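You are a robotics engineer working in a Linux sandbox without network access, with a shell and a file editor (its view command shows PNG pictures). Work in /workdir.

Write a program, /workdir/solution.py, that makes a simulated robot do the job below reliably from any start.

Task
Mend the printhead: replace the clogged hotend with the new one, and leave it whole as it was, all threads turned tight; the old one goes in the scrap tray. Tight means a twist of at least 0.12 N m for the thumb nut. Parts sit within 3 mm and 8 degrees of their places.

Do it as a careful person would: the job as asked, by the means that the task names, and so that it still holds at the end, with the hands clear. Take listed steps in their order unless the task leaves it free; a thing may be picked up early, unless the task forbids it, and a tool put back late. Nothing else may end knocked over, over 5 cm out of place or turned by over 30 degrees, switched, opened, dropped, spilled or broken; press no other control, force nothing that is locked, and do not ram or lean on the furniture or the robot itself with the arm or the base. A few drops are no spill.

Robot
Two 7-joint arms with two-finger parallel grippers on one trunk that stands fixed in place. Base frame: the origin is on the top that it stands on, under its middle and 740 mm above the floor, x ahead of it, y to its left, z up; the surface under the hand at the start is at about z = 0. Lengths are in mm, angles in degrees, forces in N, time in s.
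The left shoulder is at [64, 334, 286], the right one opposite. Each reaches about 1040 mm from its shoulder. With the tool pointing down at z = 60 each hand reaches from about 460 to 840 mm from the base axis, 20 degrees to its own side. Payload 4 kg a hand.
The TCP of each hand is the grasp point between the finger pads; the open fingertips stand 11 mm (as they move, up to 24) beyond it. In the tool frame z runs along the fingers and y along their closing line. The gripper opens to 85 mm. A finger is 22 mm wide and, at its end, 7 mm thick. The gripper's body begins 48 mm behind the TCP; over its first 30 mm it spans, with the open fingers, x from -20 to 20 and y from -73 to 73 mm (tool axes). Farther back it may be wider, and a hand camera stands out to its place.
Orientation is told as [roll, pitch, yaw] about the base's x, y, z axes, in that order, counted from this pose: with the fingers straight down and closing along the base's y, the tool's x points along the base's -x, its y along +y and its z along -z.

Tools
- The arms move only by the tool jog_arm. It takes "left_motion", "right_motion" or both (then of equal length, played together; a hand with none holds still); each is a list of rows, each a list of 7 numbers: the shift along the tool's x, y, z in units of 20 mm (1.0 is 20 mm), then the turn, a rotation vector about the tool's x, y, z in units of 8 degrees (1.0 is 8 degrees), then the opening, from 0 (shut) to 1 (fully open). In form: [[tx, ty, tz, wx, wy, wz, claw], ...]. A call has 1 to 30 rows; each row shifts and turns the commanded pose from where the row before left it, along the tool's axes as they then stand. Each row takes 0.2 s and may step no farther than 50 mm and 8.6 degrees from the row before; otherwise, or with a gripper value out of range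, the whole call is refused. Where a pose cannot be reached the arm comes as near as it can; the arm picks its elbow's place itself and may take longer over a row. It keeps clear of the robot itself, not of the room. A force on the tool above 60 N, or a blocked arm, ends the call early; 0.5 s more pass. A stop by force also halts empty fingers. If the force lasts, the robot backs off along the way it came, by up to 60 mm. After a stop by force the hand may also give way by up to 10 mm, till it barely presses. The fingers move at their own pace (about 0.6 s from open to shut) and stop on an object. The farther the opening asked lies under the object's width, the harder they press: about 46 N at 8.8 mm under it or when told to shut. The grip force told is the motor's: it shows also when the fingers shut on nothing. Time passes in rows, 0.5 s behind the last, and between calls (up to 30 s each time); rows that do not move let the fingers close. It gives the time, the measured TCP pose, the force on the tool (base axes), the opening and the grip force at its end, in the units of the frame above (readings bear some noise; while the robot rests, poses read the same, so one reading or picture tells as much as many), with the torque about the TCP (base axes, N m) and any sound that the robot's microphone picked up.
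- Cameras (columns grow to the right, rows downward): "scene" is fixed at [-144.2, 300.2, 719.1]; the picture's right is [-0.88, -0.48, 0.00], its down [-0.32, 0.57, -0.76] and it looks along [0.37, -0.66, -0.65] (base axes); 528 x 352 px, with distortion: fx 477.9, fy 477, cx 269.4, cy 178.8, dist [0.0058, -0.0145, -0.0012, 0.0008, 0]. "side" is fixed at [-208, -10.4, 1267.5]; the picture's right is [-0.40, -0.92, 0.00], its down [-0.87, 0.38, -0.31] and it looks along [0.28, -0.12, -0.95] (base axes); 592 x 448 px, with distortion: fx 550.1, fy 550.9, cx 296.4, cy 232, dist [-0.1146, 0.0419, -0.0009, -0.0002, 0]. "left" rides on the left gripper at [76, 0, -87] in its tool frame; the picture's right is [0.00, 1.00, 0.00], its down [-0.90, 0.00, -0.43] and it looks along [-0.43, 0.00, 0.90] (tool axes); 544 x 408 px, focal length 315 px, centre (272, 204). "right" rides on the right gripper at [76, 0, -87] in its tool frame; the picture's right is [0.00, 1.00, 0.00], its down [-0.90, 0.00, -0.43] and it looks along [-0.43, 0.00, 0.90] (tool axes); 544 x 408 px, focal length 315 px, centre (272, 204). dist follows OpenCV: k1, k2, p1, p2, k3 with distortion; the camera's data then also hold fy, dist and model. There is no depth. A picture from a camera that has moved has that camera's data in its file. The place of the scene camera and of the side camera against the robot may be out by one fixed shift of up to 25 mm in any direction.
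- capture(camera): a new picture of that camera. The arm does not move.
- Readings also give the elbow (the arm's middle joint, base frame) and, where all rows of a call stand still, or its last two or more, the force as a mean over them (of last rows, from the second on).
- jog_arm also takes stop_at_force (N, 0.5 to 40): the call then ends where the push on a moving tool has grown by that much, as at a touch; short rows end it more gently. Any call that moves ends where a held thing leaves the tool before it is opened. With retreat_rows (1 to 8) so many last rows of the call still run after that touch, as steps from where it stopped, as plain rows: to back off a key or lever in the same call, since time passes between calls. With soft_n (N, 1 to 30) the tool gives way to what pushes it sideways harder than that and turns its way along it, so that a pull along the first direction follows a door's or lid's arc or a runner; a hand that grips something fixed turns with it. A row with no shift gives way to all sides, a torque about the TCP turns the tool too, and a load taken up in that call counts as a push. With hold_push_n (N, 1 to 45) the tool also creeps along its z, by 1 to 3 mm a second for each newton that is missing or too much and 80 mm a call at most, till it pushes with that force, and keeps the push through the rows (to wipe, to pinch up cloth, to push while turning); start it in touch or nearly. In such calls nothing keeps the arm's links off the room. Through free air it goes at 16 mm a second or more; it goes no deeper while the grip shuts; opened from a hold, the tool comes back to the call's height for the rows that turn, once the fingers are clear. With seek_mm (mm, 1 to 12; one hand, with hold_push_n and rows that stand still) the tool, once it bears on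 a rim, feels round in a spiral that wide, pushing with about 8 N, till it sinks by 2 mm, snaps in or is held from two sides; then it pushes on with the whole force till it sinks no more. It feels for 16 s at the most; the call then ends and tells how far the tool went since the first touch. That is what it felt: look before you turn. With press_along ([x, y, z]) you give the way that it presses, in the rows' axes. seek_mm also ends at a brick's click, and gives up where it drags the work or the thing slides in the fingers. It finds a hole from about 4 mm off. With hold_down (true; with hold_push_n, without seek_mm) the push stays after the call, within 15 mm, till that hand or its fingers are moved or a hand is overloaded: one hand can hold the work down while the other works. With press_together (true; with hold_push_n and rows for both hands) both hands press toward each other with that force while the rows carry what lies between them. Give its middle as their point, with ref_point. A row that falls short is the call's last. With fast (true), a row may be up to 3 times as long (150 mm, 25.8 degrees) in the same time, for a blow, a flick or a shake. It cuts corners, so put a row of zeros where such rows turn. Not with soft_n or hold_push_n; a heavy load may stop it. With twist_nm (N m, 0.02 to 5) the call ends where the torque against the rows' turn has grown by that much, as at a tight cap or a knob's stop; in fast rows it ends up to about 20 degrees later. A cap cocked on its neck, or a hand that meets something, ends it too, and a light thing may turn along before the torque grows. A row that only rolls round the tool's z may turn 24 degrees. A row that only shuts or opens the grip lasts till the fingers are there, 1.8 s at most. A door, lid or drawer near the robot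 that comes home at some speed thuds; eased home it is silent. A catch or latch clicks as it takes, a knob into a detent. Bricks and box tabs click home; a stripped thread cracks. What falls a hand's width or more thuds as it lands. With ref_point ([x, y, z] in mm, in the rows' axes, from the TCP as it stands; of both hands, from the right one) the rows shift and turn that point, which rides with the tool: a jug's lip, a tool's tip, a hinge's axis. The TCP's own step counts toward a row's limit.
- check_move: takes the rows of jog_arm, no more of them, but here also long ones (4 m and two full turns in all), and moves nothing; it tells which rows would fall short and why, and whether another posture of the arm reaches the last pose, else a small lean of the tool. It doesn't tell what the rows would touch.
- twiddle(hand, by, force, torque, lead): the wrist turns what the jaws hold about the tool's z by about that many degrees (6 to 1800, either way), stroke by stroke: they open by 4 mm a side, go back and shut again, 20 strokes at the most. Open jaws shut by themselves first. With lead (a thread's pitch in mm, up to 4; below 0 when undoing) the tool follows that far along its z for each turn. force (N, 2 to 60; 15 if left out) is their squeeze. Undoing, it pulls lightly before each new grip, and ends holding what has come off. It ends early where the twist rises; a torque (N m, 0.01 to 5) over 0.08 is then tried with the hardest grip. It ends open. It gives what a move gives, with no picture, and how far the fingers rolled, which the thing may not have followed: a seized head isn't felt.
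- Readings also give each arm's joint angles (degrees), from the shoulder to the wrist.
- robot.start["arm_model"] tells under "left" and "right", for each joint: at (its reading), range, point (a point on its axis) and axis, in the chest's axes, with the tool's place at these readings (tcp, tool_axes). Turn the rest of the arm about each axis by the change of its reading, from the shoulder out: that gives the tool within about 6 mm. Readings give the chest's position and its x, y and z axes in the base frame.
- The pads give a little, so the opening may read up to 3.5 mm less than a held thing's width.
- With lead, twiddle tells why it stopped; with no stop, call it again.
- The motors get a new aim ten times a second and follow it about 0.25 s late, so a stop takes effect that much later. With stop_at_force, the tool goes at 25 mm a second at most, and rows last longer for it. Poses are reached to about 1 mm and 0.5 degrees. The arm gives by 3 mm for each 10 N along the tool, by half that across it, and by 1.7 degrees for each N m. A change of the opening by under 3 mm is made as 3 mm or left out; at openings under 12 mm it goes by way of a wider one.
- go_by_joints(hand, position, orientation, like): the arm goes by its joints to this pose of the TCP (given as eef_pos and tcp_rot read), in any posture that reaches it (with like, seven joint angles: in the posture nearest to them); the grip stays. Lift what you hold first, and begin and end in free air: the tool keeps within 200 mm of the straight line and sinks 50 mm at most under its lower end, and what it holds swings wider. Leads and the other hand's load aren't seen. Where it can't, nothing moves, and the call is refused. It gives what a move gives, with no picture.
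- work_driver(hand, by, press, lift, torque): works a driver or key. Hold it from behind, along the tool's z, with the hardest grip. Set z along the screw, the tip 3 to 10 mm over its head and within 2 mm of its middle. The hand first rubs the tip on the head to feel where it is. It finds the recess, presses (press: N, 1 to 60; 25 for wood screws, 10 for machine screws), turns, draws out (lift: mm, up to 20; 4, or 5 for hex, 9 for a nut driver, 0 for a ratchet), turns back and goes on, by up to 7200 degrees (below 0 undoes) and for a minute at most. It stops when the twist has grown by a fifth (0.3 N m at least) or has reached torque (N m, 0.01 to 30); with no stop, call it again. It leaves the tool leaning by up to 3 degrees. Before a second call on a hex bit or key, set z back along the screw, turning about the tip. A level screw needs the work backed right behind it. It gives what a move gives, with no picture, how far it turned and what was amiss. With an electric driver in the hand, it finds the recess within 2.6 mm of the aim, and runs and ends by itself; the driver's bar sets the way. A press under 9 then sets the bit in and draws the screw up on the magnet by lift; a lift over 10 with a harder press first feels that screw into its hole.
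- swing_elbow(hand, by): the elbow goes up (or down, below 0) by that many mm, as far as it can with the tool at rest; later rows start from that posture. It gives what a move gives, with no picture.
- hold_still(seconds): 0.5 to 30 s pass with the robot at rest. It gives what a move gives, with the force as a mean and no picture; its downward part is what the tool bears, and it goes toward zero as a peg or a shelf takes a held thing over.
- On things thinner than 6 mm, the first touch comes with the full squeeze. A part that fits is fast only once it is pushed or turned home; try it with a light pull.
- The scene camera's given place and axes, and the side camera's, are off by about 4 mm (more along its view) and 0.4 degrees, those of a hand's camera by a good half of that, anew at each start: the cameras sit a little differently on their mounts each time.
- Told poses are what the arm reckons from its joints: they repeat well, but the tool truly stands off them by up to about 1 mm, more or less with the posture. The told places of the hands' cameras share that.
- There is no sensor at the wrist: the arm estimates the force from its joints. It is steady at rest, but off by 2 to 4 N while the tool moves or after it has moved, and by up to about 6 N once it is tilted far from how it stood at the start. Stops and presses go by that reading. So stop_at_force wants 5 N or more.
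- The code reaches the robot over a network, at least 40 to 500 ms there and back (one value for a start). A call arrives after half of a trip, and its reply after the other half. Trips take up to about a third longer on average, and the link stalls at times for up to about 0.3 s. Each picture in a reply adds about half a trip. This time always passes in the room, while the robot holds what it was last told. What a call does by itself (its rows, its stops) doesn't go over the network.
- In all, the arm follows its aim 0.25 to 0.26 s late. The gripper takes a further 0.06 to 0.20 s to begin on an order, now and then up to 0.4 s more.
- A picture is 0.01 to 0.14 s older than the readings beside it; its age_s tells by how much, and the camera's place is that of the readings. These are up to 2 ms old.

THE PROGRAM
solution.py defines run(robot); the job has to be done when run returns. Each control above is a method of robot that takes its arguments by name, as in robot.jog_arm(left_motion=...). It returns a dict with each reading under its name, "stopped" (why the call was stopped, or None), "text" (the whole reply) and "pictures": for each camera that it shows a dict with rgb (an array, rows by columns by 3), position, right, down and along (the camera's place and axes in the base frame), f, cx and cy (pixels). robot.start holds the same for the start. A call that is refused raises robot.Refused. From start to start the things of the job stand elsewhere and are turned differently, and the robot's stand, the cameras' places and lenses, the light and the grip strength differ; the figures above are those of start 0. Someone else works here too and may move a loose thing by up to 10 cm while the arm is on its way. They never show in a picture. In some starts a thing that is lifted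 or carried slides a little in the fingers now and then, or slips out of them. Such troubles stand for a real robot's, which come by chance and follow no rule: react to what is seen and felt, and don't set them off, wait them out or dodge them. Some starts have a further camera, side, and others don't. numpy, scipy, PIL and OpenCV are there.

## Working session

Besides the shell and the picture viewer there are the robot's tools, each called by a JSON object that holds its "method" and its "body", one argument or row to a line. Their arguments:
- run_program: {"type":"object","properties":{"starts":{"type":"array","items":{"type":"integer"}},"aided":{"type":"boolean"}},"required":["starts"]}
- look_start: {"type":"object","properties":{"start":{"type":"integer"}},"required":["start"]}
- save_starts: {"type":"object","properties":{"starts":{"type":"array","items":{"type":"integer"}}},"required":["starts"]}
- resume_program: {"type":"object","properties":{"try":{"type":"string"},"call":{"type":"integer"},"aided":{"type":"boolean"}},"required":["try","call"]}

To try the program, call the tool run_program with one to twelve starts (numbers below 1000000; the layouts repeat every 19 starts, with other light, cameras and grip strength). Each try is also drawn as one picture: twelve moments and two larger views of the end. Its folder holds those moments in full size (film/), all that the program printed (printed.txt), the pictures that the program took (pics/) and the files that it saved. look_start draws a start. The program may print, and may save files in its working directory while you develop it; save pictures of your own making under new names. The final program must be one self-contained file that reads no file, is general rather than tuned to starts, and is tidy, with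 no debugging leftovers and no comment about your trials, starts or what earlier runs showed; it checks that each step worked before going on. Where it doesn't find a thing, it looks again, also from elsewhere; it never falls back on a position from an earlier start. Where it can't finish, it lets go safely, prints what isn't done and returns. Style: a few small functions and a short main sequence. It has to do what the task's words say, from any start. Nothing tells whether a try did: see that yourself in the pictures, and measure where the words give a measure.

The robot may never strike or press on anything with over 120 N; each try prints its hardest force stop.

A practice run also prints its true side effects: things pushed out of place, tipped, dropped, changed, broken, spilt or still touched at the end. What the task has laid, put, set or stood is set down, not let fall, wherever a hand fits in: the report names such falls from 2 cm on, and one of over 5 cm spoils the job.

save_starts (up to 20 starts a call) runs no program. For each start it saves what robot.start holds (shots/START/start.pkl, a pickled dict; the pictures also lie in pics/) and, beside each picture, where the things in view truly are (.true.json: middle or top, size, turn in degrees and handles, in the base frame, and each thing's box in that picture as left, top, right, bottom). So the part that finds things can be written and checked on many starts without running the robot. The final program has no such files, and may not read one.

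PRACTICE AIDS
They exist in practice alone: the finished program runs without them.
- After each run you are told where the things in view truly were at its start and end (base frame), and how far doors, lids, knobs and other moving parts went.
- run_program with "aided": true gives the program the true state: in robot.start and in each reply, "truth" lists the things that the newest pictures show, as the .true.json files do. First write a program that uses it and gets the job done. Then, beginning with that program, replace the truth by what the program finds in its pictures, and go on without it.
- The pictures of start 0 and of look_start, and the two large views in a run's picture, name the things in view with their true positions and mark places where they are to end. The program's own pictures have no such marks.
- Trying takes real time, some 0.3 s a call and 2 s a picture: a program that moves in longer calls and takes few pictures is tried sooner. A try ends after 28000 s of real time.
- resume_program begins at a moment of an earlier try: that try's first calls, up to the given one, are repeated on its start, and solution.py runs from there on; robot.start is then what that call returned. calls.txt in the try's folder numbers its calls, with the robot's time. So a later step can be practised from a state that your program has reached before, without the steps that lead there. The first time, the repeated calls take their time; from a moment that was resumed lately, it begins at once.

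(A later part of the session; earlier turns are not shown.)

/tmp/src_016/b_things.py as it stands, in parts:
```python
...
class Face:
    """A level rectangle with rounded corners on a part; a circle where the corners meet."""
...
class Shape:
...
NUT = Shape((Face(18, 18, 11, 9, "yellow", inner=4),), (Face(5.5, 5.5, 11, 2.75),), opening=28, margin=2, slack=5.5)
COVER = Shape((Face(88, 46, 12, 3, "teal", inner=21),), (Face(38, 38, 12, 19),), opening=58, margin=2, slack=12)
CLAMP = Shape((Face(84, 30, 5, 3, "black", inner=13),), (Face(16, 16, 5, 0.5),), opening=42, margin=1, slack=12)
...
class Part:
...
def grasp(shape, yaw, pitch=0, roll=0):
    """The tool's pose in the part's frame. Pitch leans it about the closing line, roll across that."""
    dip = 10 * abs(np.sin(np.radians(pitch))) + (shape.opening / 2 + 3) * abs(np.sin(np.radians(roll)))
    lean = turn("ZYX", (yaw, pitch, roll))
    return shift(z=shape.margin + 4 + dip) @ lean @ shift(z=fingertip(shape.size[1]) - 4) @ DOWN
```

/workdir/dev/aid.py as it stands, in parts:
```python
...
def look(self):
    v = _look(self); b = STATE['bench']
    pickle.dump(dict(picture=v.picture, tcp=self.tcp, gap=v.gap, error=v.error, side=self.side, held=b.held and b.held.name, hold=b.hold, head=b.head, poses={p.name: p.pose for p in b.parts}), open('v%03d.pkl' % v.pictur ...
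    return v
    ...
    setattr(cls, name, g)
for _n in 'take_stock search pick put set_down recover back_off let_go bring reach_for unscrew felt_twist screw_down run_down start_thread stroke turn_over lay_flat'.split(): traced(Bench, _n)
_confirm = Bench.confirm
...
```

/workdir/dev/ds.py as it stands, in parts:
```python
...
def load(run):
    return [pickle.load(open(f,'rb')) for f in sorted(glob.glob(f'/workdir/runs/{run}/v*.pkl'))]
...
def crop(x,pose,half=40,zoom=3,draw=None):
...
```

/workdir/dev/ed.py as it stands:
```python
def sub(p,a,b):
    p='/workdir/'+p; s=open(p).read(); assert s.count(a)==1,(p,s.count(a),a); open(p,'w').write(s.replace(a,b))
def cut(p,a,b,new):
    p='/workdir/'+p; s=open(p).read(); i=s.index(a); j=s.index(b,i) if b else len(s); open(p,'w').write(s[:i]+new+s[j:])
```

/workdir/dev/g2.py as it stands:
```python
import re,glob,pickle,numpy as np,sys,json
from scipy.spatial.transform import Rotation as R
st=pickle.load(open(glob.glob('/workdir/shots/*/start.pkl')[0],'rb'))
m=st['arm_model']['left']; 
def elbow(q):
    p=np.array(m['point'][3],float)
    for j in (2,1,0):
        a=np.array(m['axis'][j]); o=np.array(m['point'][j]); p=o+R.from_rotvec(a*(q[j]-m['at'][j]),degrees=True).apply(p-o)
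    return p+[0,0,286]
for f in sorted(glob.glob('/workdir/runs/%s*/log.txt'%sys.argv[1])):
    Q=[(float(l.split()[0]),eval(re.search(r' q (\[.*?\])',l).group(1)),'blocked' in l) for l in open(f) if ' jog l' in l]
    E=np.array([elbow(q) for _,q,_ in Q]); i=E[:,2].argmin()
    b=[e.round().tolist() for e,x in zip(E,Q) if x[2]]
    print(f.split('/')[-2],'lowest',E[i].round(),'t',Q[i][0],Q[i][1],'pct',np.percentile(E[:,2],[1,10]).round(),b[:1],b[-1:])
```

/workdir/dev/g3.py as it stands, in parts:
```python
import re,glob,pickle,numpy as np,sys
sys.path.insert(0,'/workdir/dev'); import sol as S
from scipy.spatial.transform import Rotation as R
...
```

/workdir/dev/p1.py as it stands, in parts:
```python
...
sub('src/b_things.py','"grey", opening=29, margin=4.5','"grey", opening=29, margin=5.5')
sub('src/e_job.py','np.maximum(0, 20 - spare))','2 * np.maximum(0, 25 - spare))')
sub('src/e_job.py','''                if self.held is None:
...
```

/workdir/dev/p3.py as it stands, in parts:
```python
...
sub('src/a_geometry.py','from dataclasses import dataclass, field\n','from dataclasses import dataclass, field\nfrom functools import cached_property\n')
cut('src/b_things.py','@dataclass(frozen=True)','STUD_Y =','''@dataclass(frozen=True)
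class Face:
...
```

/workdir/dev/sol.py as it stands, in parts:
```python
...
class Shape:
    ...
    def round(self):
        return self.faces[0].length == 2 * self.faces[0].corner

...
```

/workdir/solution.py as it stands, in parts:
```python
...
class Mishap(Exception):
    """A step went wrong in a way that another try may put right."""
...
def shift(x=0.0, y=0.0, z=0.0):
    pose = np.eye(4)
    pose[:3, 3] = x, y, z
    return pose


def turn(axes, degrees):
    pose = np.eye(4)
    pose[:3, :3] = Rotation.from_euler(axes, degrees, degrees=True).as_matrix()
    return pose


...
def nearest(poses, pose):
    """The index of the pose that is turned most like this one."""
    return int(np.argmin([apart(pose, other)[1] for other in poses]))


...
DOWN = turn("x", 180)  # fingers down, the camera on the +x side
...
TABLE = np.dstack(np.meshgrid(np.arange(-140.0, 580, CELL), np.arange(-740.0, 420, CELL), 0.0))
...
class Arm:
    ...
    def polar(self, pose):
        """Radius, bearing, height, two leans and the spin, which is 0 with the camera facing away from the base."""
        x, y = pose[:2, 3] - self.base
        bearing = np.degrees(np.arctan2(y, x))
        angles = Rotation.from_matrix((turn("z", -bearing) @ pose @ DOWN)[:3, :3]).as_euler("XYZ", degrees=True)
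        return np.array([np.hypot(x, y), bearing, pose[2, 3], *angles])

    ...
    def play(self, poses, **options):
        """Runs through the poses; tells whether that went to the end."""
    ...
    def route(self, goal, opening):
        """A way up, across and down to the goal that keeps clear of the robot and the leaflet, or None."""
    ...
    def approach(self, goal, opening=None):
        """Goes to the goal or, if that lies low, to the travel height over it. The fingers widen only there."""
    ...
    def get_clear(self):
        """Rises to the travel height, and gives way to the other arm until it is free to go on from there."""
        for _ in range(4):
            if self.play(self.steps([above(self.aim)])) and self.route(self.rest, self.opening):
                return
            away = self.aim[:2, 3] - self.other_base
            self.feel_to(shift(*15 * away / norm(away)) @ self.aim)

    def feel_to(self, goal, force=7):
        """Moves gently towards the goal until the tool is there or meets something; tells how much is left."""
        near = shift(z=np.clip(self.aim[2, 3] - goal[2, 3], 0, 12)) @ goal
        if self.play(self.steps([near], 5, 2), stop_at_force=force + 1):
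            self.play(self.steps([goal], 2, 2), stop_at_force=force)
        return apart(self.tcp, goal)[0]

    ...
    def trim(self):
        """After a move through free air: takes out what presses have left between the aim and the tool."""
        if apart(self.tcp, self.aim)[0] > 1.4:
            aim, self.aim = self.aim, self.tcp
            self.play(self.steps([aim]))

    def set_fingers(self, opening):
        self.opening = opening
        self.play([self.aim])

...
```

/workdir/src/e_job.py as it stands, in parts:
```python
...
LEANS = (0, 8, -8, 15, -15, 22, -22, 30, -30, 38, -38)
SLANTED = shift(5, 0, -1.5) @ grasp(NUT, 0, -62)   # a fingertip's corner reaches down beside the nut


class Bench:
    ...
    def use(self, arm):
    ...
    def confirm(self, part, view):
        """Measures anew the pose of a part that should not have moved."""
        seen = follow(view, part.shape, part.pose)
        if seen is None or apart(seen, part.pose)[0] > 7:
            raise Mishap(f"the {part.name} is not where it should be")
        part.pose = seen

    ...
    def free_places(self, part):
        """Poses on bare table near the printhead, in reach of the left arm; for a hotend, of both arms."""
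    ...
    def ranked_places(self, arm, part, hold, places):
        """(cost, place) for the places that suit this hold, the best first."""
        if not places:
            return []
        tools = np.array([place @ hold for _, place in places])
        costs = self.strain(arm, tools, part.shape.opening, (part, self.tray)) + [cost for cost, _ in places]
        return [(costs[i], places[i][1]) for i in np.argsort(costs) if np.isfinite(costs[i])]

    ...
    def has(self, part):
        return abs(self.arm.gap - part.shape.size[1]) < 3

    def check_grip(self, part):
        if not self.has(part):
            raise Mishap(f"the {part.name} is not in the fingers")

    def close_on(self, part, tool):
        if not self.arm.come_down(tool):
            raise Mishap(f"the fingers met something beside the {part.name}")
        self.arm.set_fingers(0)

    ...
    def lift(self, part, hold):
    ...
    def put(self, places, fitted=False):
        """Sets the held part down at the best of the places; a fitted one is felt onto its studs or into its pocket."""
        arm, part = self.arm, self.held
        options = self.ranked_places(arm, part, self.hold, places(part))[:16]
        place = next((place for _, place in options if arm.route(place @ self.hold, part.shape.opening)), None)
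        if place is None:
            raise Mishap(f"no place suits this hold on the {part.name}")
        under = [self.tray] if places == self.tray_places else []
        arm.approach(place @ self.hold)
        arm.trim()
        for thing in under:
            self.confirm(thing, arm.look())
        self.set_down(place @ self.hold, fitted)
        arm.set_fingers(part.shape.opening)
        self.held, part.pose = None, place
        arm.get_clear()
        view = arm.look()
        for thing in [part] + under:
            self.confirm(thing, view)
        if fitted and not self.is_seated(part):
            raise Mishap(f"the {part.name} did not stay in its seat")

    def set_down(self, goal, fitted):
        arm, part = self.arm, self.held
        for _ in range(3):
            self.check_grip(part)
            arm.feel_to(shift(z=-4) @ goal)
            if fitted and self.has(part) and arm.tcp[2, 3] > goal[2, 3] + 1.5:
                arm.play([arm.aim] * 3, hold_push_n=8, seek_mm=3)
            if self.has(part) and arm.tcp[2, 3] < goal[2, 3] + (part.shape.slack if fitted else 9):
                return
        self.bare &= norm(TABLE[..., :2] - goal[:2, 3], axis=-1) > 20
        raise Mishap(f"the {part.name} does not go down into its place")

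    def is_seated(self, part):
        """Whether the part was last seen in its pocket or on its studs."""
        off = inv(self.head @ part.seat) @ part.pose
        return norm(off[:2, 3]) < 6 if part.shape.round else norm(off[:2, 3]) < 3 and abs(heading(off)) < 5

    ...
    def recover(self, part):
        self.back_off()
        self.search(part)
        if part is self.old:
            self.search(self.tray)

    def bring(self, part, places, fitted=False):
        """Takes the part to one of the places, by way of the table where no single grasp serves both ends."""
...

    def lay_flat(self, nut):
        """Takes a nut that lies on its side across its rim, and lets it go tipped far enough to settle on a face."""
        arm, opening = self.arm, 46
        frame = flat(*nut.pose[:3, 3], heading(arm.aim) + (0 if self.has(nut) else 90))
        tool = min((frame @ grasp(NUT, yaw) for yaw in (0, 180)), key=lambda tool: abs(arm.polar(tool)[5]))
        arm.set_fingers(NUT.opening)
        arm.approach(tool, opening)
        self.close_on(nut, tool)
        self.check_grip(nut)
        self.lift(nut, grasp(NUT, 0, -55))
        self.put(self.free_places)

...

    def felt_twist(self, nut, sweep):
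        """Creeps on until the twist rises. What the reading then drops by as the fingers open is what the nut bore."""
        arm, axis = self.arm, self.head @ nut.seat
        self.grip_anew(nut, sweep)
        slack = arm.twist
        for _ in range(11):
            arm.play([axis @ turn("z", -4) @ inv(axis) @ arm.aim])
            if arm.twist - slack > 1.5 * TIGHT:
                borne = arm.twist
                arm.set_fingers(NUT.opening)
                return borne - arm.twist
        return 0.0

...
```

```bash
cd /workdir && cp -r src /tmp/src_018 && cat > /tmp/e.py <<'EOF'
import sys; sys.path.insert(0,'/workdir/dev')
from ed import *
sub('src/b_things.py', '''COVER = Shape(''', '''NUT_ON_EDGE = Shape((Face(18, 11, 18, 0.5, "yellow"),), opening=28, margin=2)   # gripped by its two faces
COVER = Shape(''')
sub('src/e_job.py', '''SLANTED = shift(5, 0, -1.5) @ grasp(NUT, 0, -62)   # a fingertip's corner reaches down beside the nut
''', '''SLANTED = shift(-5, 0, -1) @ grasp(NUT, 0, 25)   # the fingertips' corners reach down beside the nut
TIPPED = grasp(NUT, 0, -55)
''')
sub('src/e_job.py', '''        under = [self.tray] if places == self.tray_places else []
        arm.approach(place @ self.hold)
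        arm.trim()
        for thing in under:
            self.confirm(thing, arm.look())
        self.set_down(place @ self.hold, fitted)
        arm.set_fingers(part.shape.opening)
        self.held, part.pose = None, place
        arm.get_clear()
        view = arm.look()
''', '''        under = [self.tray] if places == self.tray_places else []
        self.set_down(place, fitted, under)
        view = arm.look()
''')
cut('src/e_job.py', '    def set_down(', '    def is_seated', '''    def set_down(self, place, fitted=False, under=()):
        arm, part, goal = self.arm, self.held, place @ self.hold
        arm.approach(goal)
        arm.trim()
        for thing in under:
            self.confirm(thing, arm.look())
        for _ in range(3):
            self.check_grip(part)
            arm.feel_to(shift(z=-4) @ goal)
            if fitted and self.has(part) and arm.tcp[2, 3] > goal[2, 3] + 1.5:
                arm.play([arm.aim] * 3, hold_push_n=8, seek_mm=3)
            if self.has(part) and arm.tcp[2, 3] < goal[2, 3] + (part.shape.slack if fitted else 9):
                arm.set_fingers(part.shape.opening)
                self.held, part.pose = None, place
                return arm.get_clear()
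        self.bare &= norm(TABLE[..., :2] - goal[:2, 3], axis=-1) > 20
        raise Mishap(f"the {part.name} does not go down into its place")

''')
cut('src/e_job.py', '    def lay_flat(', '    def felt_twist', '''    def tipping_place(self, nut):
        """A free place where the left hand can lean far to the inner side, which keeps its elbow high."""
        places = []
        for cost, place in self.free_places(nut):
            radius, *_, spin = self.left.polar(place @ DOWN)
            if abs(spin - 90) < 40:
                places.append((cost + abs(spin - 90) / 2 + max(0, 450 - radius) / 3, place))
        for _, place in self.ranked_places(self.left, nut, TIPPED, places):
            if self.arm is self.right or self.left.route(place @ TIPPED, NUT.opening):
                return place
        raise Mishap(f"no room to turn the {nut.name} over")

    def tip(self, nut, place, hold):
        """Grips the nut, which may have rolled a little, and lets it go with the hand leaning far over."""
        self.use(self.left)
        self.left.approach(place @ hold, 50)
        self.close_on(nut, place @ hold)
        self.check_grip(nut)
        self.lift(nut, TIPPED)
        self.set_down(place)

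    def lay_flat(self, nut):
        """Takes the gripped nut, which stands on its edge, to where there is room and tips it onto a face."""
        place = self.tipping_place(nut)
        part, yaw = (nut, 0) if self.has(nut) else (Part(nut.name, NUT_ON_EDGE, pose=nut.pose), 90)
        holds = [grasp(part.shape, yaw + more) for more in (0, 180)]
        self.lift(part, holds[nearest(place @ holds, self.arm.aim)])
        self.set_down(place)
        nut.pose = place
        self.tip(nut, place, grasp(NUT, 0))

    def turn_over(self, nut):
        """Tips a nut from its top onto its edge; laying it flat from there brings it upright."""
        place = self.tipping_place(nut)
        self.bring(nut, lambda _: [(0, place @ turn("z", yaw)) for yaw in range(0, 360, 30)])
        self.tip(nut, place, SLANTED)

''')
EOF
python /tmp/e.py && cat > dev/fliptest.py <<'EOF'
def flips(bench, nut):
    def show(k):
        t = [x for x in STATE['truth'] if x['name'] == 'thumb nut' and x['centre'][2] < 30]
        print("flip", k, [(x['centre'], x['tilt']) for x in t])
    for k in range(4):
        try:
            bench.turn_over(nut)
        except Mishap as why:
            print("mishap", why)
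        bench.recover(nut); show(k)
        bench.bring(nut, lambda part: bench.free_places(part)); show(k)
def steps(bench):
    nut = bench.nuts[1]
    yield "find", bench.take_stock
    yield "flip", partial(flips, bench, nut)
    yield "screw", partial(bench.screw_down, nut, tighten=True)
EOF
sed -i 's/turn_over lay_flat/turn_over lay_flat tip/' dev/aid.py
sh dev/mk.sh truth; python dev/fake.py 0 2>&1 | tail -5; sh dev/mk.sh spy; cat dev/fliptest.py >> solution.py; python -c "import solution"; rm -f log.txt
```

```text
trying again: the left thumb nut lay on its side
trying again: the left thumb nut lay on its side
trying again: the left thumb nut lay on its side
Stopped: the left thumb nut could not be brought to its place. Not done: put on the left thumb nut; put on the right thumb nut; run down the left thumb nut; tighten the right thumb nut; tighten the left thumb nut; tighten the right thumb nut; stand clear.
sim 1254.3000000000818 cpu 8.628626108169556
```

{"method": "run_program", "body": {
  "starts": [58,91,69,71],
  "aided": true
}}

```text
start 58: the program ran to its end; ended at 1014 s after 699 calls; force stops 0; side effects: none; picture: runs/019_start58/film.png
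truly, at the start (base frame, mm): new hotend middle [80.0, -166.0, 7.0], turned -160.0 degrees; hotend clamp middle [120.0, -50.0, 52.0], turned -90.0 degrees; fan cover middle [120.0, -50.0, 61.0], turned -90.0 degrees; thumb nut middle [120.0, -16.0, 72.0], turned -90.0 degrees; thumb nut middle [120.0, -84.0, 72.0], turned -90.0 degrees; clogged hotend middle [108.0, -50.0, 43.0], turned -90.0 degrees; scrap top [186.0, -219.0, 4.0], turned -96.0 degrees; leaflet middle [364.0, -152.0, 133.0], turned -93.0 degrees; tape measure middle [470.0, 250.0, 33.0], turned 82.0 degrees
truly, at the end (base frame, mm): new hotend middle [80.0, -166.0, 7.0], turned -160.0 degrees; hotend clamp middle [120.0, -49.0, 52.0], turned -90.0 degrees; fan cover middle [120.0, -49.0, 61.0], turned -90.0 degrees; thumb nut middle [120.0, -16.0, 72.0], turned -90.0 degrees; thumb nut middle [120.0, -84.0, 72.0], turned -179.0 degrees; clogged hotend middle [108.0, -50.0, 43.0], turned -90.0 degrees; scrap top [186.0, -219.0, 4.0], turned -96.0 degrees; scrap tray middle [186.0, -219.0, 11.0], turned -96.0 degrees; leaflet middle [364.0, -152.0, 133.0], turned -93.0 degrees; parts rest middle [13.0, 131.0, 6.0], turned -85.0 degrees
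flip 0 [([230.0, 141.0, 9.0], 90)]
trying again: the right thumb nut lay on its side
flip 0 [([129.0, 71.0, 6.0], 180)]
flip 1 [([221.0, 131.0, 6.0], 0)]
flip 1 [([127.0, 71.0, 6.0], 0)]
flip 2 [([225.0, 146.0, 9.0], 90)]
trying again: the right thumb nut lay on its side
flip 2 [([129.0, 71.0, 6.0], 180)]
flip 3 [([215.0, 136.0, 6.0], 0)]
flip 3 [([127.0, 72.0, 6.0], 0)]

start 91: the program ran to its end; ended at 942 s after 727 calls; force stops 0; side effects: none; picture: runs/019_start91/film.png
truly, at the start (base frame, mm): new hotend middle [-2.0, -231.0, 7.0], turned 163.0 degrees; fan cover middle [120.0, -50.0, 61.0], turned -90.0 degrees; thumb nut middle [120.0, -16.0, 72.0], turned -90.0 degrees; thumb nut middle [120.0, -84.0, 72.0], turned -90.0 degrees; scrap top [176.0, -289.0, 4.0], turned -79.0 degrees; leaflet middle [373.0, -25.0, 133.0], turned -98.0 degrees
truly, at the end (base frame, mm): new hotend middle [-2.0, -231.0, 7.0], turned 163.0 degrees; fan cover middle [120.0, -49.0, 61.0], turned -91.0 degrees; thumb nut middle [120.0, -16.0, 72.0], turned -90.0 degrees; thumb nut middle [120.0, -84.0, 72.0], turned 45.0 degrees; clogged hotend middle [108.0, -50.0, 43.0], turned -90.0 degrees; scrap top [176.0, -289.0, 4.0], turned -79.0 degrees; scrap tray middle [176.0, -289.0, 11.0], turned -79.0 degrees; parts rest middle [122.0, 154.0, 6.0], turned -54.0 degrees; leaflet middle [390.0, -26.0, 133.0], turned -94.0 degrees
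flip 0 [([191.0, -167.0, 9.0], 90)]
trying again: the right thumb nut lay on its side
flip 0 [([145.0, 71.0, 6.0], 180)]
flip 1 [([176.0, -173.0, 6.0], 0)]
flip 1 [([145.0, 72.0, 6.0], 0)]
flip 2 [([191.0, -180.0, 9.0], 90)]
trying again: the right thumb nut lay on its side
flip 2 [([144.0, 72.0, 6.0], 180)]
flip 3 [([190.0, -170.0, 9.0], 90)]
trying again: the right thumb nut lay on its side
flip 3 [([144.0, 73.0, 6.0], 0)]

start 69: the program ran to its end; ended at 1436 s after 1009 calls; force stops 0; side effects: none; picture: runs/019_start69/film.png
truly, at the start (base frame, mm): new hotend middle [141.0, -564.0, 7.0], turned 17.0 degrees; fan cover middle [170.0, -300.0, 61.0], turned -90.0 degrees; thumb nut middle [170.0, -266.0, 72.0], turned -90.0 degrees; thumb nut middle [170.0, -334.0, 72.0], turned -90.0 degrees; clogged hotend middle [158.0, -300.0, 43.0], turned -90.0 degrees; scrap top [266.0, -465.0, 4.0], turned -47.0 degrees; tape measure middle [520.0, 0.0, 33.0], turned 82.0 degrees; leaflet middle [485.0, -326.0, 133.0], turned -88.0 degrees; scrap tray middle [266.0, -465.0, 11.0], turned -47.0 degrees; parts rest middle [183.0, -183.0, 6.0], turned -80.0 degrees
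truly, at the end (base frame, mm): new hotend middle [141.0, -564.0, 7.0], turned 17.0 degrees; hotend clamp middle [170.0, -299.0, 52.0], turned -90.0 degrees; fan cover middle [170.0, -299.0, 61.0], turned -90.0 degrees; thumb nut middle [170.0, -266.0, 72.0], turned -90.0 degrees; thumb nut middle [170.0, -334.0, 72.0], turned -32.0 degrees; clogged hotend middle [158.0, -299.0, 43.0], turned -90.0 degrees; scrap top [266.0, -465.0, 4.0], turned -47.0 degrees; parts rest middle [183.0, -183.0, 6.0], turned -80.0 degrees; scrap tray middle [266.0, -465.0, 11.0], turned -47.0 degrees; leaflet middle [491.0, -326.0, 133.0], turned -89.0 degrees
flip 0 [([303.0, -171.0, 9.0], 90)]
trying again: the right thumb nut lay on its side
flip 0 [([321.0, -276.0, 6.0], 180)]
trying again: the right thumb nut is not in the fingers
flip 1 [([307.0, -167.0, 9.0], 90)]
trying again: the right thumb nut lay on its side
flip 1 [([321.0, -276.0, 6.0], 0)]
flip 2 [([304.0, -167.0, 9.0], 90)]
trying again: the right thumb nut lay on its side
trying again: the right thumb nut is not in the fingers
flip 2 [([320.0, -275.0, 6.0], 180)]
flip 3 [([292.0, -170.0, 6.0], 0)]
flip 3 [([322.0, -276.0, 6.0], 0)]

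start 71: the program ran to its end; ended at 1570 s after 1051 calls; force stops 0; side effects: none; picture: runs/019_start71/film.png
truly, at the start (base frame, mm): new hotend middle [31.0, -541.0, 7.0], turned -134.0 degrees; fan cover middle [170.0, -300.0, 61.0], turned -90.0 degrees; thumb nut middle [170.0, -266.0, 72.0], turned -90.0 degrees; thumb nut middle [170.0, -334.0, 72.0], turned -90.0 degrees; clogged hotend middle [158.0, -300.0, 43.0], turned -90.0 degrees; scrap top [298.0, -440.0, 4.0], turned 113.0 degrees; leaflet middle [482.0, -350.0, 133.0], turned -89.0 degrees; scrap tray middle [298.0, -440.0, 11.0], turned 113.0 degrees; tape measure middle [520.0, 0.0, 33.0], turned 82.0 degrees; parts rest middle [259.0, -156.0, 6.0], turned -76.0 degrees
truly, at the end (base frame, mm): new hotend middle [31.0, -541.0, 7.0], turned -134.0 degrees; hotend clamp middle [170.0, -299.0, 52.0], turned -91.0 degrees; fan cover middle [170.0, -299.0, 61.0], turned -91.0 degrees; thumb nut middle [170.0, -266.0, 72.0], turned -90.0 degrees; thumb nut middle [170.0, -334.0, 72.0], turned -75.0 degrees; clogged hotend middle [158.0, -299.0, 43.0], turned -90.0 degrees; scrap top [298.0, -440.0, 4.0], turned 113.0 degrees; scrap tray middle [298.0, -440.0, 11.0], turned 113.0 degrees; parts rest middle [259.0, -156.0, 6.0], turned -76.0 degrees; leaflet middle [482.0, -350.0, 133.0], turned -89.0 degrees
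flip 0 [([134.0, -131.0, 9.0], 90)]
trying again: the right thumb nut lay on its side
flip 0 [([320.0, -278.0, 6.0], 180)]
flip 1 [([134.0, -141.0, 9.0], 90)]
trying again: the right thumb nut lay on its side
flip 1 [([320.0, -278.0, 6.0], 0)]
flip 2 [([135.0, -142.0, 9.0], 90)]
trying again: the right thumb nut lay on its side
flip 2 [([319.0, -278.0, 6.0], 180)]
trying again: the left arm was stopped (stopped in row 8 (left hand): the held thing left the tool; the commanded pose is now the measured one)
flip 3 [([136.0, -138.0, 9.0], 90)]
trying again: the right thumb nut lay on its side
flip 3 [([319.0, -278.0, 6.0], 0)]
```

```bash
cd /workdir && python dev/g2.py 019 && python - <<'EOF'
import pickle,glob
for r in ('91','69'):
    last=None
    for f in sorted(glob.glob('/workdir/runs/019_start%s/v*.pkl'%r)):
        v=pickle.load(open(f,'rb'))
        l=[(t['centre'],t['yaw']) for t in v['picture']['truth'] if t['name']=='leaflet']
        if l and l!=last: print(r,f[-8:],l,v['tcp'][:3,3].round()); last=l
EOF
grep -n "tip\b\|lay_flat\|turn_over\|!!" runs/019_start69/log.txt | cut -c1-140
```

```text
019_start58 lowest [-10. -29. 494.] t 329.5 [102, 60, 23, 110, 13, 58, -152] pct [494. 532.] [] []
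019_start69 lowest [172. -40. 452.] t 1220.6 [74, 67, -12, 33, 4, 84, -64] pct [452. 458.] [] []
019_start71 lowest [228. -29. 427.] t 1381.8 [66, 71, -45, 33, 34, 86, -74] pct [427. 441.] [] []
019_start91 lowest [348.  74. 456.] t 193.1 [43, 67, -64, 89, 65, 66, 80] pct [478. 520.] [] []
91 v001.pkl [([373.0, -25.0, 133.0], -98.0)] [ 285. -420.  350.]
91 v010.pkl [([390.0, -26.0, 133.0], -94.0)] [ 198. -172.  190.]
69 v001.pkl [([485.0, -326.0, 133.0], -88.0)] [ 285. -420.  350.]
69 v010.pkl [([490.0, -326.0, 133.0], -89.0)] [ 311. -172.  189.]
69 v022.pkl [([491.0, -326.0, 133.0], -89.0)] [ 310. -172.  190.]
37:  50.4 > turn_over right thumb nut 
308: 402.5 > tip right thumb nut (300.0 -172.0 0.0 y0.3 t0) (3.5 0.0 27.4 y0.0 t25) 
352: 464.9 > lay_flat right thumb nut 
363: 482.7 > tip right thumb nut (300.0 -172.0 0.0 y0.0 t0) (0.0 0.0 26.1 y0.0 t0) 
379: 510.9 < pick !! the right thumb nut lay on its side | new[141, -564, 7]/17/0 cover[170, -300, 61]/-89/0 nut[170, -266, 72]/-90/0 nut[29
419: 560.4 > turn_over right thumb nut 
432: 576.2 < pick !! the right thumb nut is not in the fingers | new[141, -564, 7]/17/0 cover[170, -300, 61]/-89/0 nut[170, -266, 72]/-90/0 
473: 624.3 > tip right thumb nut (300.0 -172.0 0.0 y0.0 t0) (3.5 0.0 27.4 y0.0 t25) 
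516: 683.5 > lay_flat right thumb nut 
527: 701.0 > tip right thumb nut (300.0 -172.0 0.0 y0.0 t0) (0.0 0.0 26.1 y0.0 t0) 
543: 729.6 < pick !! the right thumb nut lay on its side | new[141, -564, 7]/17/0 cover[170, -300, 61]/-89/0 nut[170, -266, 72]/-90/0 nut[29
584: 779.8 > turn_over right thumb nut 
611: 811.8 > tip right thumb nut (300.0 -172.0 0.0 y0.0 t0) (3.5 0.0 27.4 y0.0 t25) 
655: 873.4 > lay_flat right thumb nut 
666: 891.1 > tip right thumb nut (300.0 -172.0 0.0 y0.0 t0) (0.0 0.0 26.1 y0.0 t0) 
682: 919.6 < pick !! the right thumb nut lay on its side | new[141, -564, 7]/17/0 cover[170, -300, 61]/-89/0 nut[170, -266, 72]/-90/0 nut[29
707: 949.7 < pick !! the right thumb nut is not in the fingers | new[141, -564, 7]/17/0 clamp[170, -300, 52]/-89/0 cover[170, -300, 61]/-89/
747: 998.6 > turn_over right thumb nut 
774:1031.6 > tip right thumb nut (300.0 -172.0 0.0 y0.0 t0) (3.5 0.0 27.4 y0.0 t25) 
```

```bash
cd /workdir && grep -v chk runs/019_start91/log.txt | awk '/> tip/{c++} c>=1' | head -22 | cut -c1-230; echo; grep -v chk runs/019_start69/log.txt | awk '/> tip/{c++} c>=1' | head -22 | cut -c1-230; echo; sed -n 419,434p runs/019_start69/log.txt | cut -c1-260
```

```text
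 196.1 > tip right thumb nut (188.0 -172.0 0.0 y-0.1 t0) (3.5 0.0 27.4 y0.0 t25) 
 202.3      jog l 27  [191.7, -172.2, 125.3] [-0.4, -25.1, -179.7] g 28.5 0.2 F [0.0, -1.0, 0.4] T -0.16 q [45, 51, -32, 75, 1, 67, -70]  
 203.4      jog l 1  [191.7, -172.1, 125.2] [-0.4, -25.1, -179.7] g 50.5 0.1 F [0.0, -1.0, 0.3] T -0.16 q [45, 51, -32, 75, 1, 67, -70]  
 207.8      jog l 18 {'stop_at_force': 8} [191.6, -172.0, 45.1] [-0.1, -24.6, -179.9] g 50.5 0.0 F [-0.7, 0.3, -1.6] T -0.13 q [46, 57, -30, 79, 3, 58, -68] stopped in row 18 (left hand): the force on the tool changed by as much a
 208.8      jog l 2 {'stop_at_force': 8} [191.1, -172.4, 40.4] [0.1, -24.9, 179.5] g 50.5 0.0 F [-2.2, -0.3, 3.5] T -0.07 q [46, 57, -30, 79, 3, 57, -67]  
 210.5      jog l 6 {'stop_at_force': 7} [190.9, -172.9, 29.4] [0.1, -24.4, 179.5] g 50.5 0.1 F [-2.2, 0.2, 4.7] T 0.02 q [47, 58, -29, 79, 3, 56, -67]  
 211.3      jog l 1 {'stop_at_force': 8} [191.7, -171.1, 27.6] [-0.1, -25.4, -180.0] g 50.5 0.1 F [0.4, 0.7, 2.2] T 0.06 q [46, 59, -29, 79, 3, 56, -67]  
 212.1      jog l 1 {'stop_at_force': 7} [191.4, -171.7, 26.2] [0.0, -25.3, -180.0] g 50.5 0.1 F [-0.8, -0.3, 3.4] T -0.03 q [46, 59, -29, 79, 3, 56, -67]  
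 213.2      jog l 1  [191.4, -171.8, 26.5] [-0.1, -25.8, -179.9] g 17.5 41.5 F [-0.8, 0.3, 3.5] T -0.06 q [46, 59, -30, 78, 2, 57, -67]  
 217.8      jog l 20 {'stop_at_force': 9} [192.3, -171.5, 123.9] [-0.2, -26.2, -180.0] g 17.5 41.9 F [0.6, -0.4, 0.2] T -0.12 q [45, 51, -31, 75, 0, 68, -68]  
 218.6      jog l 1 {'stop_at_force': 8} [192.3, -171.4, 123.4] [-0.3, -26.3, -179.9] g 17.5 41.9 F [0.6, -0.4, 0.2] T -0.13 q [45, 51, -31, 75, 0, 68, -68]  
 219.3      jog l 1  [192.3, -171.4, 123.4] [-0.2, -26.3, -179.9] g 17.5 41.7 F [0.6, -0.4, 0.2] T -0.13 q [45, 51, -31, 75, 0, 68, -68]  
 219.3 > set_down (188.0 -172.0 0.0 y-0.1 t0) 
 222.7      jog l 10  [172.6, -171.2, 124.4] [-0.2, 54.1, 179.8] g 17.5 42.2 F [-1.2, -0.1, -0.5] T -0.02 q [101, 51, -6, 90, 59, 74, -143]  
 223.4      jog l 1  [172.7, -171.1, 124.2] [-0.2, 53.8, 179.8] g 17.5 41.5 F [-1.4, 0.2, -0.8] T -0.06 q [101, 50, -6, 90, 59, 74, -142]  
 224.2      jog l 1  [171.7, -171.9, 124.8] [0.1, 55.0, -179.9] g 17.5 41.3 F [-2.1, 0.6, -1.1] T -0.26 q [100, 51, -8, 90, 61, 76, -144]  
 228.6      jog l 19 {'stop_at_force': 8} [172.9, -172.0, 33.5] [0.1, 54.9, -180.0] g 17.5 41.1 F [-0.4, 0.4, 0.3] T -0.25 q [100, 62, -8, 89, 65, 72, -152]  
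 230.3      jog l 6 {'stop_at_force': 7} [172.5, -172.5, 22.8] [0.0, 55.0, -180.0] g 17.5 41.9 F [-2.0, 0.5, 3.1] T -0.06 q [100, 63, -8, 88, 65, 71, -153]  
 231.3      jog l 1  [172.2, -173.0, 22.5] [0.0, 55.1, -180.0] g 27.5 0.0 F [-1.7, 0.2, 2.9] T -0.19 q [100, 63, -8, 88, 65, 71, -153]  
 232.5      jog l 3  [172.6, -172.5, 125.1] [0.1, 54.9, -180.0] g 27.5 0.1 F [-0.1, 1.1, -1.3] T -0.41 q [98, 51, -11, 90, 62, 77, -144]  
 232.5 > recover right thumb nut 
 232.5 > back_off 

 402.5 > tip right thumb nut (300.0 -172.0 0.0 y0.3 t0) (3.5 0.0 27.4 y0.0 t25) 
 404.6      jog l 5  [302.8, -171.7, 124.7] [0.2, -25.2, -179.8] g 27.8 0.1 F [0.0, 1.7, 1.0] T 0.11 q [49, 54, -8, 60, -14, 80, -51]  
 405.8      jog l 1  [302.8, -171.8, 124.6] [0.2, -25.2, -179.8] g 50.3 0.1 F [0.0, 1.8, 1.1] T 0.11 q [49, 54, -8, 60, -14, 80, -51]  
 410.2      jog l 18 {'stop_at_force': 8} [302.6, -171.6, 39.9] [0.0, -24.8, -179.8] g 50.3 0.0 F [0.8, 0.5, -0.5] T 0.14 q [49, 60, -8, 64, -13, 71, -48]  
 412.1      jog l 6 {'stop_at_force': 7} [302.3, -171.9, 33.3] [-0.3, -24.6, -179.6] g 50.3 0.0 F [0.4, 1.0, 0.5] T 0.07 q [49, 60, -7, 63, -13, 70, -48] stopped in row 6 (left hand): the force on the tool changed by as much as wa
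 412.9      jog l 1 {'stop_at_force': 8} [303.6, -172.5, 33.9] [0.2, -25.1, -179.8] g 50.3 0.0 F [-0.5, -0.3, 1.8] T 0.01 q [49, 61, -8, 63, -14, 70, -48]  
 414.2      jog l 3 {'stop_at_force': 7} [303.7, -172.1, 28.5] [0.1, -24.6, -179.8] g 50.3 0.0 F [-0.5, 0.0, 4.0] T -0.02 q [49, 61, -7, 64, -13, 69, -48]  
 415.9      jog l 1  [304.0, -172.1, 28.3] [0.3, -25.0, -179.8] g 18.1 39.0 F [-1.2, 1.0, 5.0] T 0.13 q [49, 61, -8, 64, -14, 70, -47]  
 420.6      jog l 20 {'stop_at_force': 9} [303.8, -171.5, 124.7] [0.4, -25.5, -179.9] g 18.1 38.7 F [0.9, -0.4, -1.5] T -0.25 q [49, 54, -8, 60, -14, 80, -50]  
 421.4      jog l 1 {'stop_at_force': 8} [303.8, -171.6, 124.6] [0.4, -25.5, -179.9] g 18.1 38.5 F [1.0, -0.4, -1.5] T -0.25 q [49, 54, -8, 60, -14, 80, -50]  
 422.3      jog l 1  [303.8, -171.6, 124.7] [0.4, -25.5, -179.9] g 18.1 38.3 F [0.9, -0.4, -1.5] T -0.26 q [49, 54, -8, 60, -14, 80, -50]  
 422.3 > set_down (300.0 -172.0 0.0 y0.3 t0) 
 426.1      jog l 10  [284.3, -171.7, 125.3] [0.3, 54.6, -179.4] g 18.1 38.6 F [0.9, 2.8, 0.6] T -0.22 q [103, 50, 17, 95, 54, 54, -133]  
 426.9      jog l 1  [284.2, -171.7, 125.0] [0.3, 54.5, -179.4] g 18.1 39.1 F [1.0, 2.7, 1.1] T -0.24 q [103, 50, 16, 95, 54, 54, -133]  
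 431.4      jog l 19 {'stop_at_force': 8} [284.3, -171.6, 33.9] [0.3, 54.5, -179.4] g 18.1 38.4 F [1.6, 2.3, 1.4] T -0.13 q [102, 60, 14, 94, 59, 50, -144]  
 433.3      jog l 6 {'stop_at_force': 7} [283.6, -172.2, 23.2] [0.3, 54.6, -179.4] g 18.1 39.0 F [0.7, 2.1, 3.2] T -0.17 q [101, 61, 12, 93, 61, 51, -145]  
 434.5      jog l 1  [283.3, -172.6, 22.9] [0.2, 54.7, -179.5] g 27.8 0.1 F [0.9, 1.2, 2.8] T -0.22 q [101, 62, 12, 93, 61, 51, -145]  
 435.9      jog l 3  [285.2, -171.5, 125.5] [0.3, 54.4, -179.5] g 27.8 0.0 F [0.4, 2.4, -0.8] T -0.4 q [100, 49, 11, 95, 58, 56, -135]  
 435.9 > recover right thumb nut 
 435.9 > back_off 
 436.9      jog l 1  [285.2, -171.6, 125.5] [0.3, 54.3, -179.5] g 27.8 0.1 F [0.7, 2.6, -0.8] T -0.35 q [100, 49, 11, 95, 58, 56, -135]  
 436.9 > search right thumb nut 

 560.4 > turn_over right thumb nut 
 560.4 > bring right thumb nut <lambda> 
 560.4 > pick right thumb nut (0.0 0.0 26.1 y0.0 t0) (0.0 0.0 26.1 y0.0 t0) 
 563.1      jog l 4  [319.8, -277.4, 124.9] [0.1, 0.1, 179.6] g 27.8 0.1 F [0.2, 1.9, 0.7] T 0.01 q [62, 58, -12, 46, 10, 76, -71]  
 564.0      jog l 1  [319.4, -277.4, 124.6] [0.1, 0.1, 179.8] g 27.8 0.2 F [-0.1, 2.0, 0.8] T -0.01 q [62, 58, -11, 46, 10, 76, -71]  
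 564.8      jog l 1  [319.4, -277.4, 124.6] [0.1, 0.1, 179.8] g 27.8 0.0 F [-0.1, 2.0, 0.9] T 0.0 q [62, 58, -11, 46, 10, 76, -71]  
 564.8    pic 17 new[141, -564, 7]/17/0 cover[170, -300, 61]/-89/0 nut[170, -266, 72]/-90/0 nut[321, -276, 6]/-169/180 clo[158, -300, 43]/-89/0 tray[266, -465, 11]/-47/0
 564.8   confirm right thumb nut (320.1 -277.1 0.0 y0.0 t0) moved 0.3 like 0.99 err [1.1 0.9 0. ] 0.0
 566.0      jog l 1  [319.4, -277.4, 124.6] [0.1, 0.1, 179.8] g 27.8 0.1 F [-0.1, 2.0, 0.8] T 0.0 q [62, 58, -11, 46, 10, 76, -71]  
 570.2      jog l 18 {'stop_at_force': 8} [320.2, -276.9, 37.7] [0.0, 0.1, 179.8] g 27.8 0.0 F [1.1, -0.1, 1.7] T 0.16 q [62, 63, -10, 51, 10, 65, -71]  
 572.1      jog l 6 {'stop_at_force': 7} [319.7, -277.3, 26.2] [0.1, 0.1, 179.8] g 27.8 0.0 F [-0.3, 0.6, 0.1] T 0.1 q [62, 64, -10, 51, 10, 64, -72]  
 573.3      jog l 1  [320.2, -277.1, 26.3] [0.1, 0.1, 179.8] g 17.8 38.8 F [-0.1, 0.6, 0.3] T 0.1 q [62, 64, -10, 51, 10, 64, -72]  
 576.2      jog l 20 {'stop_at_force': 9} [320.0, -277.4, 84.4] [0.1, 0.1, 179.8] g 0.0 31.2 F [-0.8, -0.8, -1.3] T -0.02 q [62, 60, -10, 49, 10, 70, -71] stopped in row 12 (left hand): the held thing left the tool; the commanded pose is now the measured one 
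 576.2 < pick !! the right thumb nut is not in the fingers | new[141, -564, 7]/17/0 cover[170, -300, 61]/-89/0 nut[170, -266, 72]/-90/0 nut[321, -279, 6]/-161/180 clo[158, -300, 43]/-89/0 tray[266, -465, 11]/-47/0
 576.2 > recover right thumb nut 
 576.2 > back_off 
```

View /workdir/runs/019_start91/film.png

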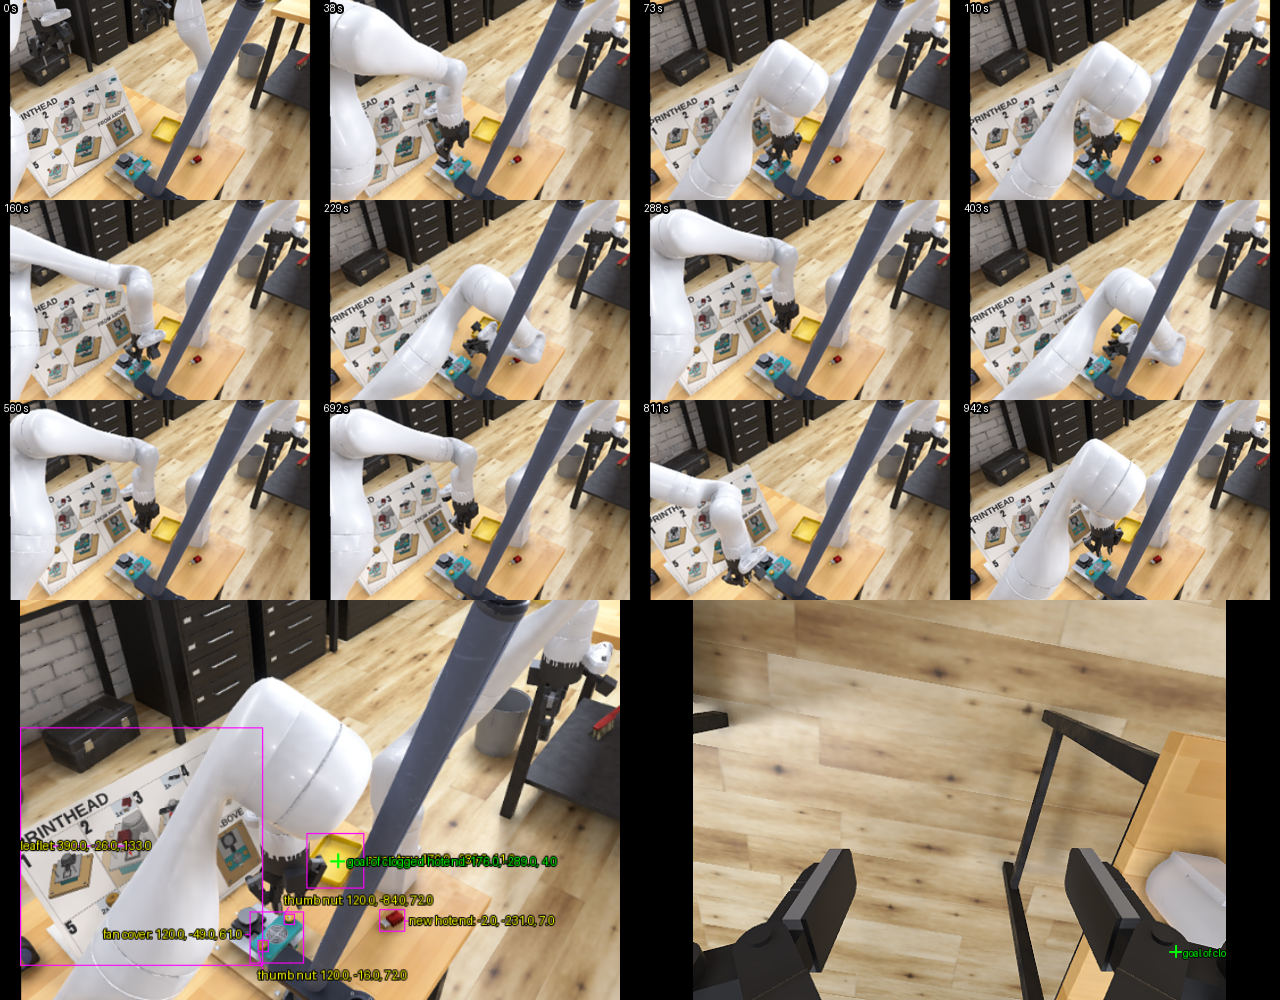

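```bash
cd /workdir && ls runs/019_start91/film | head -20; python - <<'EOF'
from PIL import Image
import glob
fs=sorted(glob.glob('/workdir/runs/019_start91/film/*'))
print([Image.open(f).size for f in fs][:3])
a=Image.open(fs[4]).crop((150,120,330,330)).resize((720,840),Image.LANCZOS)
b=Image.open(fs[10]).crop((60,140,240,350)).resize((720,840),Image.LANCZOS)
im=Image.new('RGB',(1440,840)); im.paste(a,(0,0)); im.paste(b,(720,0)); im.save('/workdir/v/a.png')
EOF
```

```text
00_0s.png
01_38s.png
02_73s.png
03_110s.png
04_160s.png
05_229s.png
06_288s.png
07_403s.png
08_560s.png
09_692s.png
10_811s.png
11_942s.png
[(640, 400), (640, 400), (640, 400)]
```

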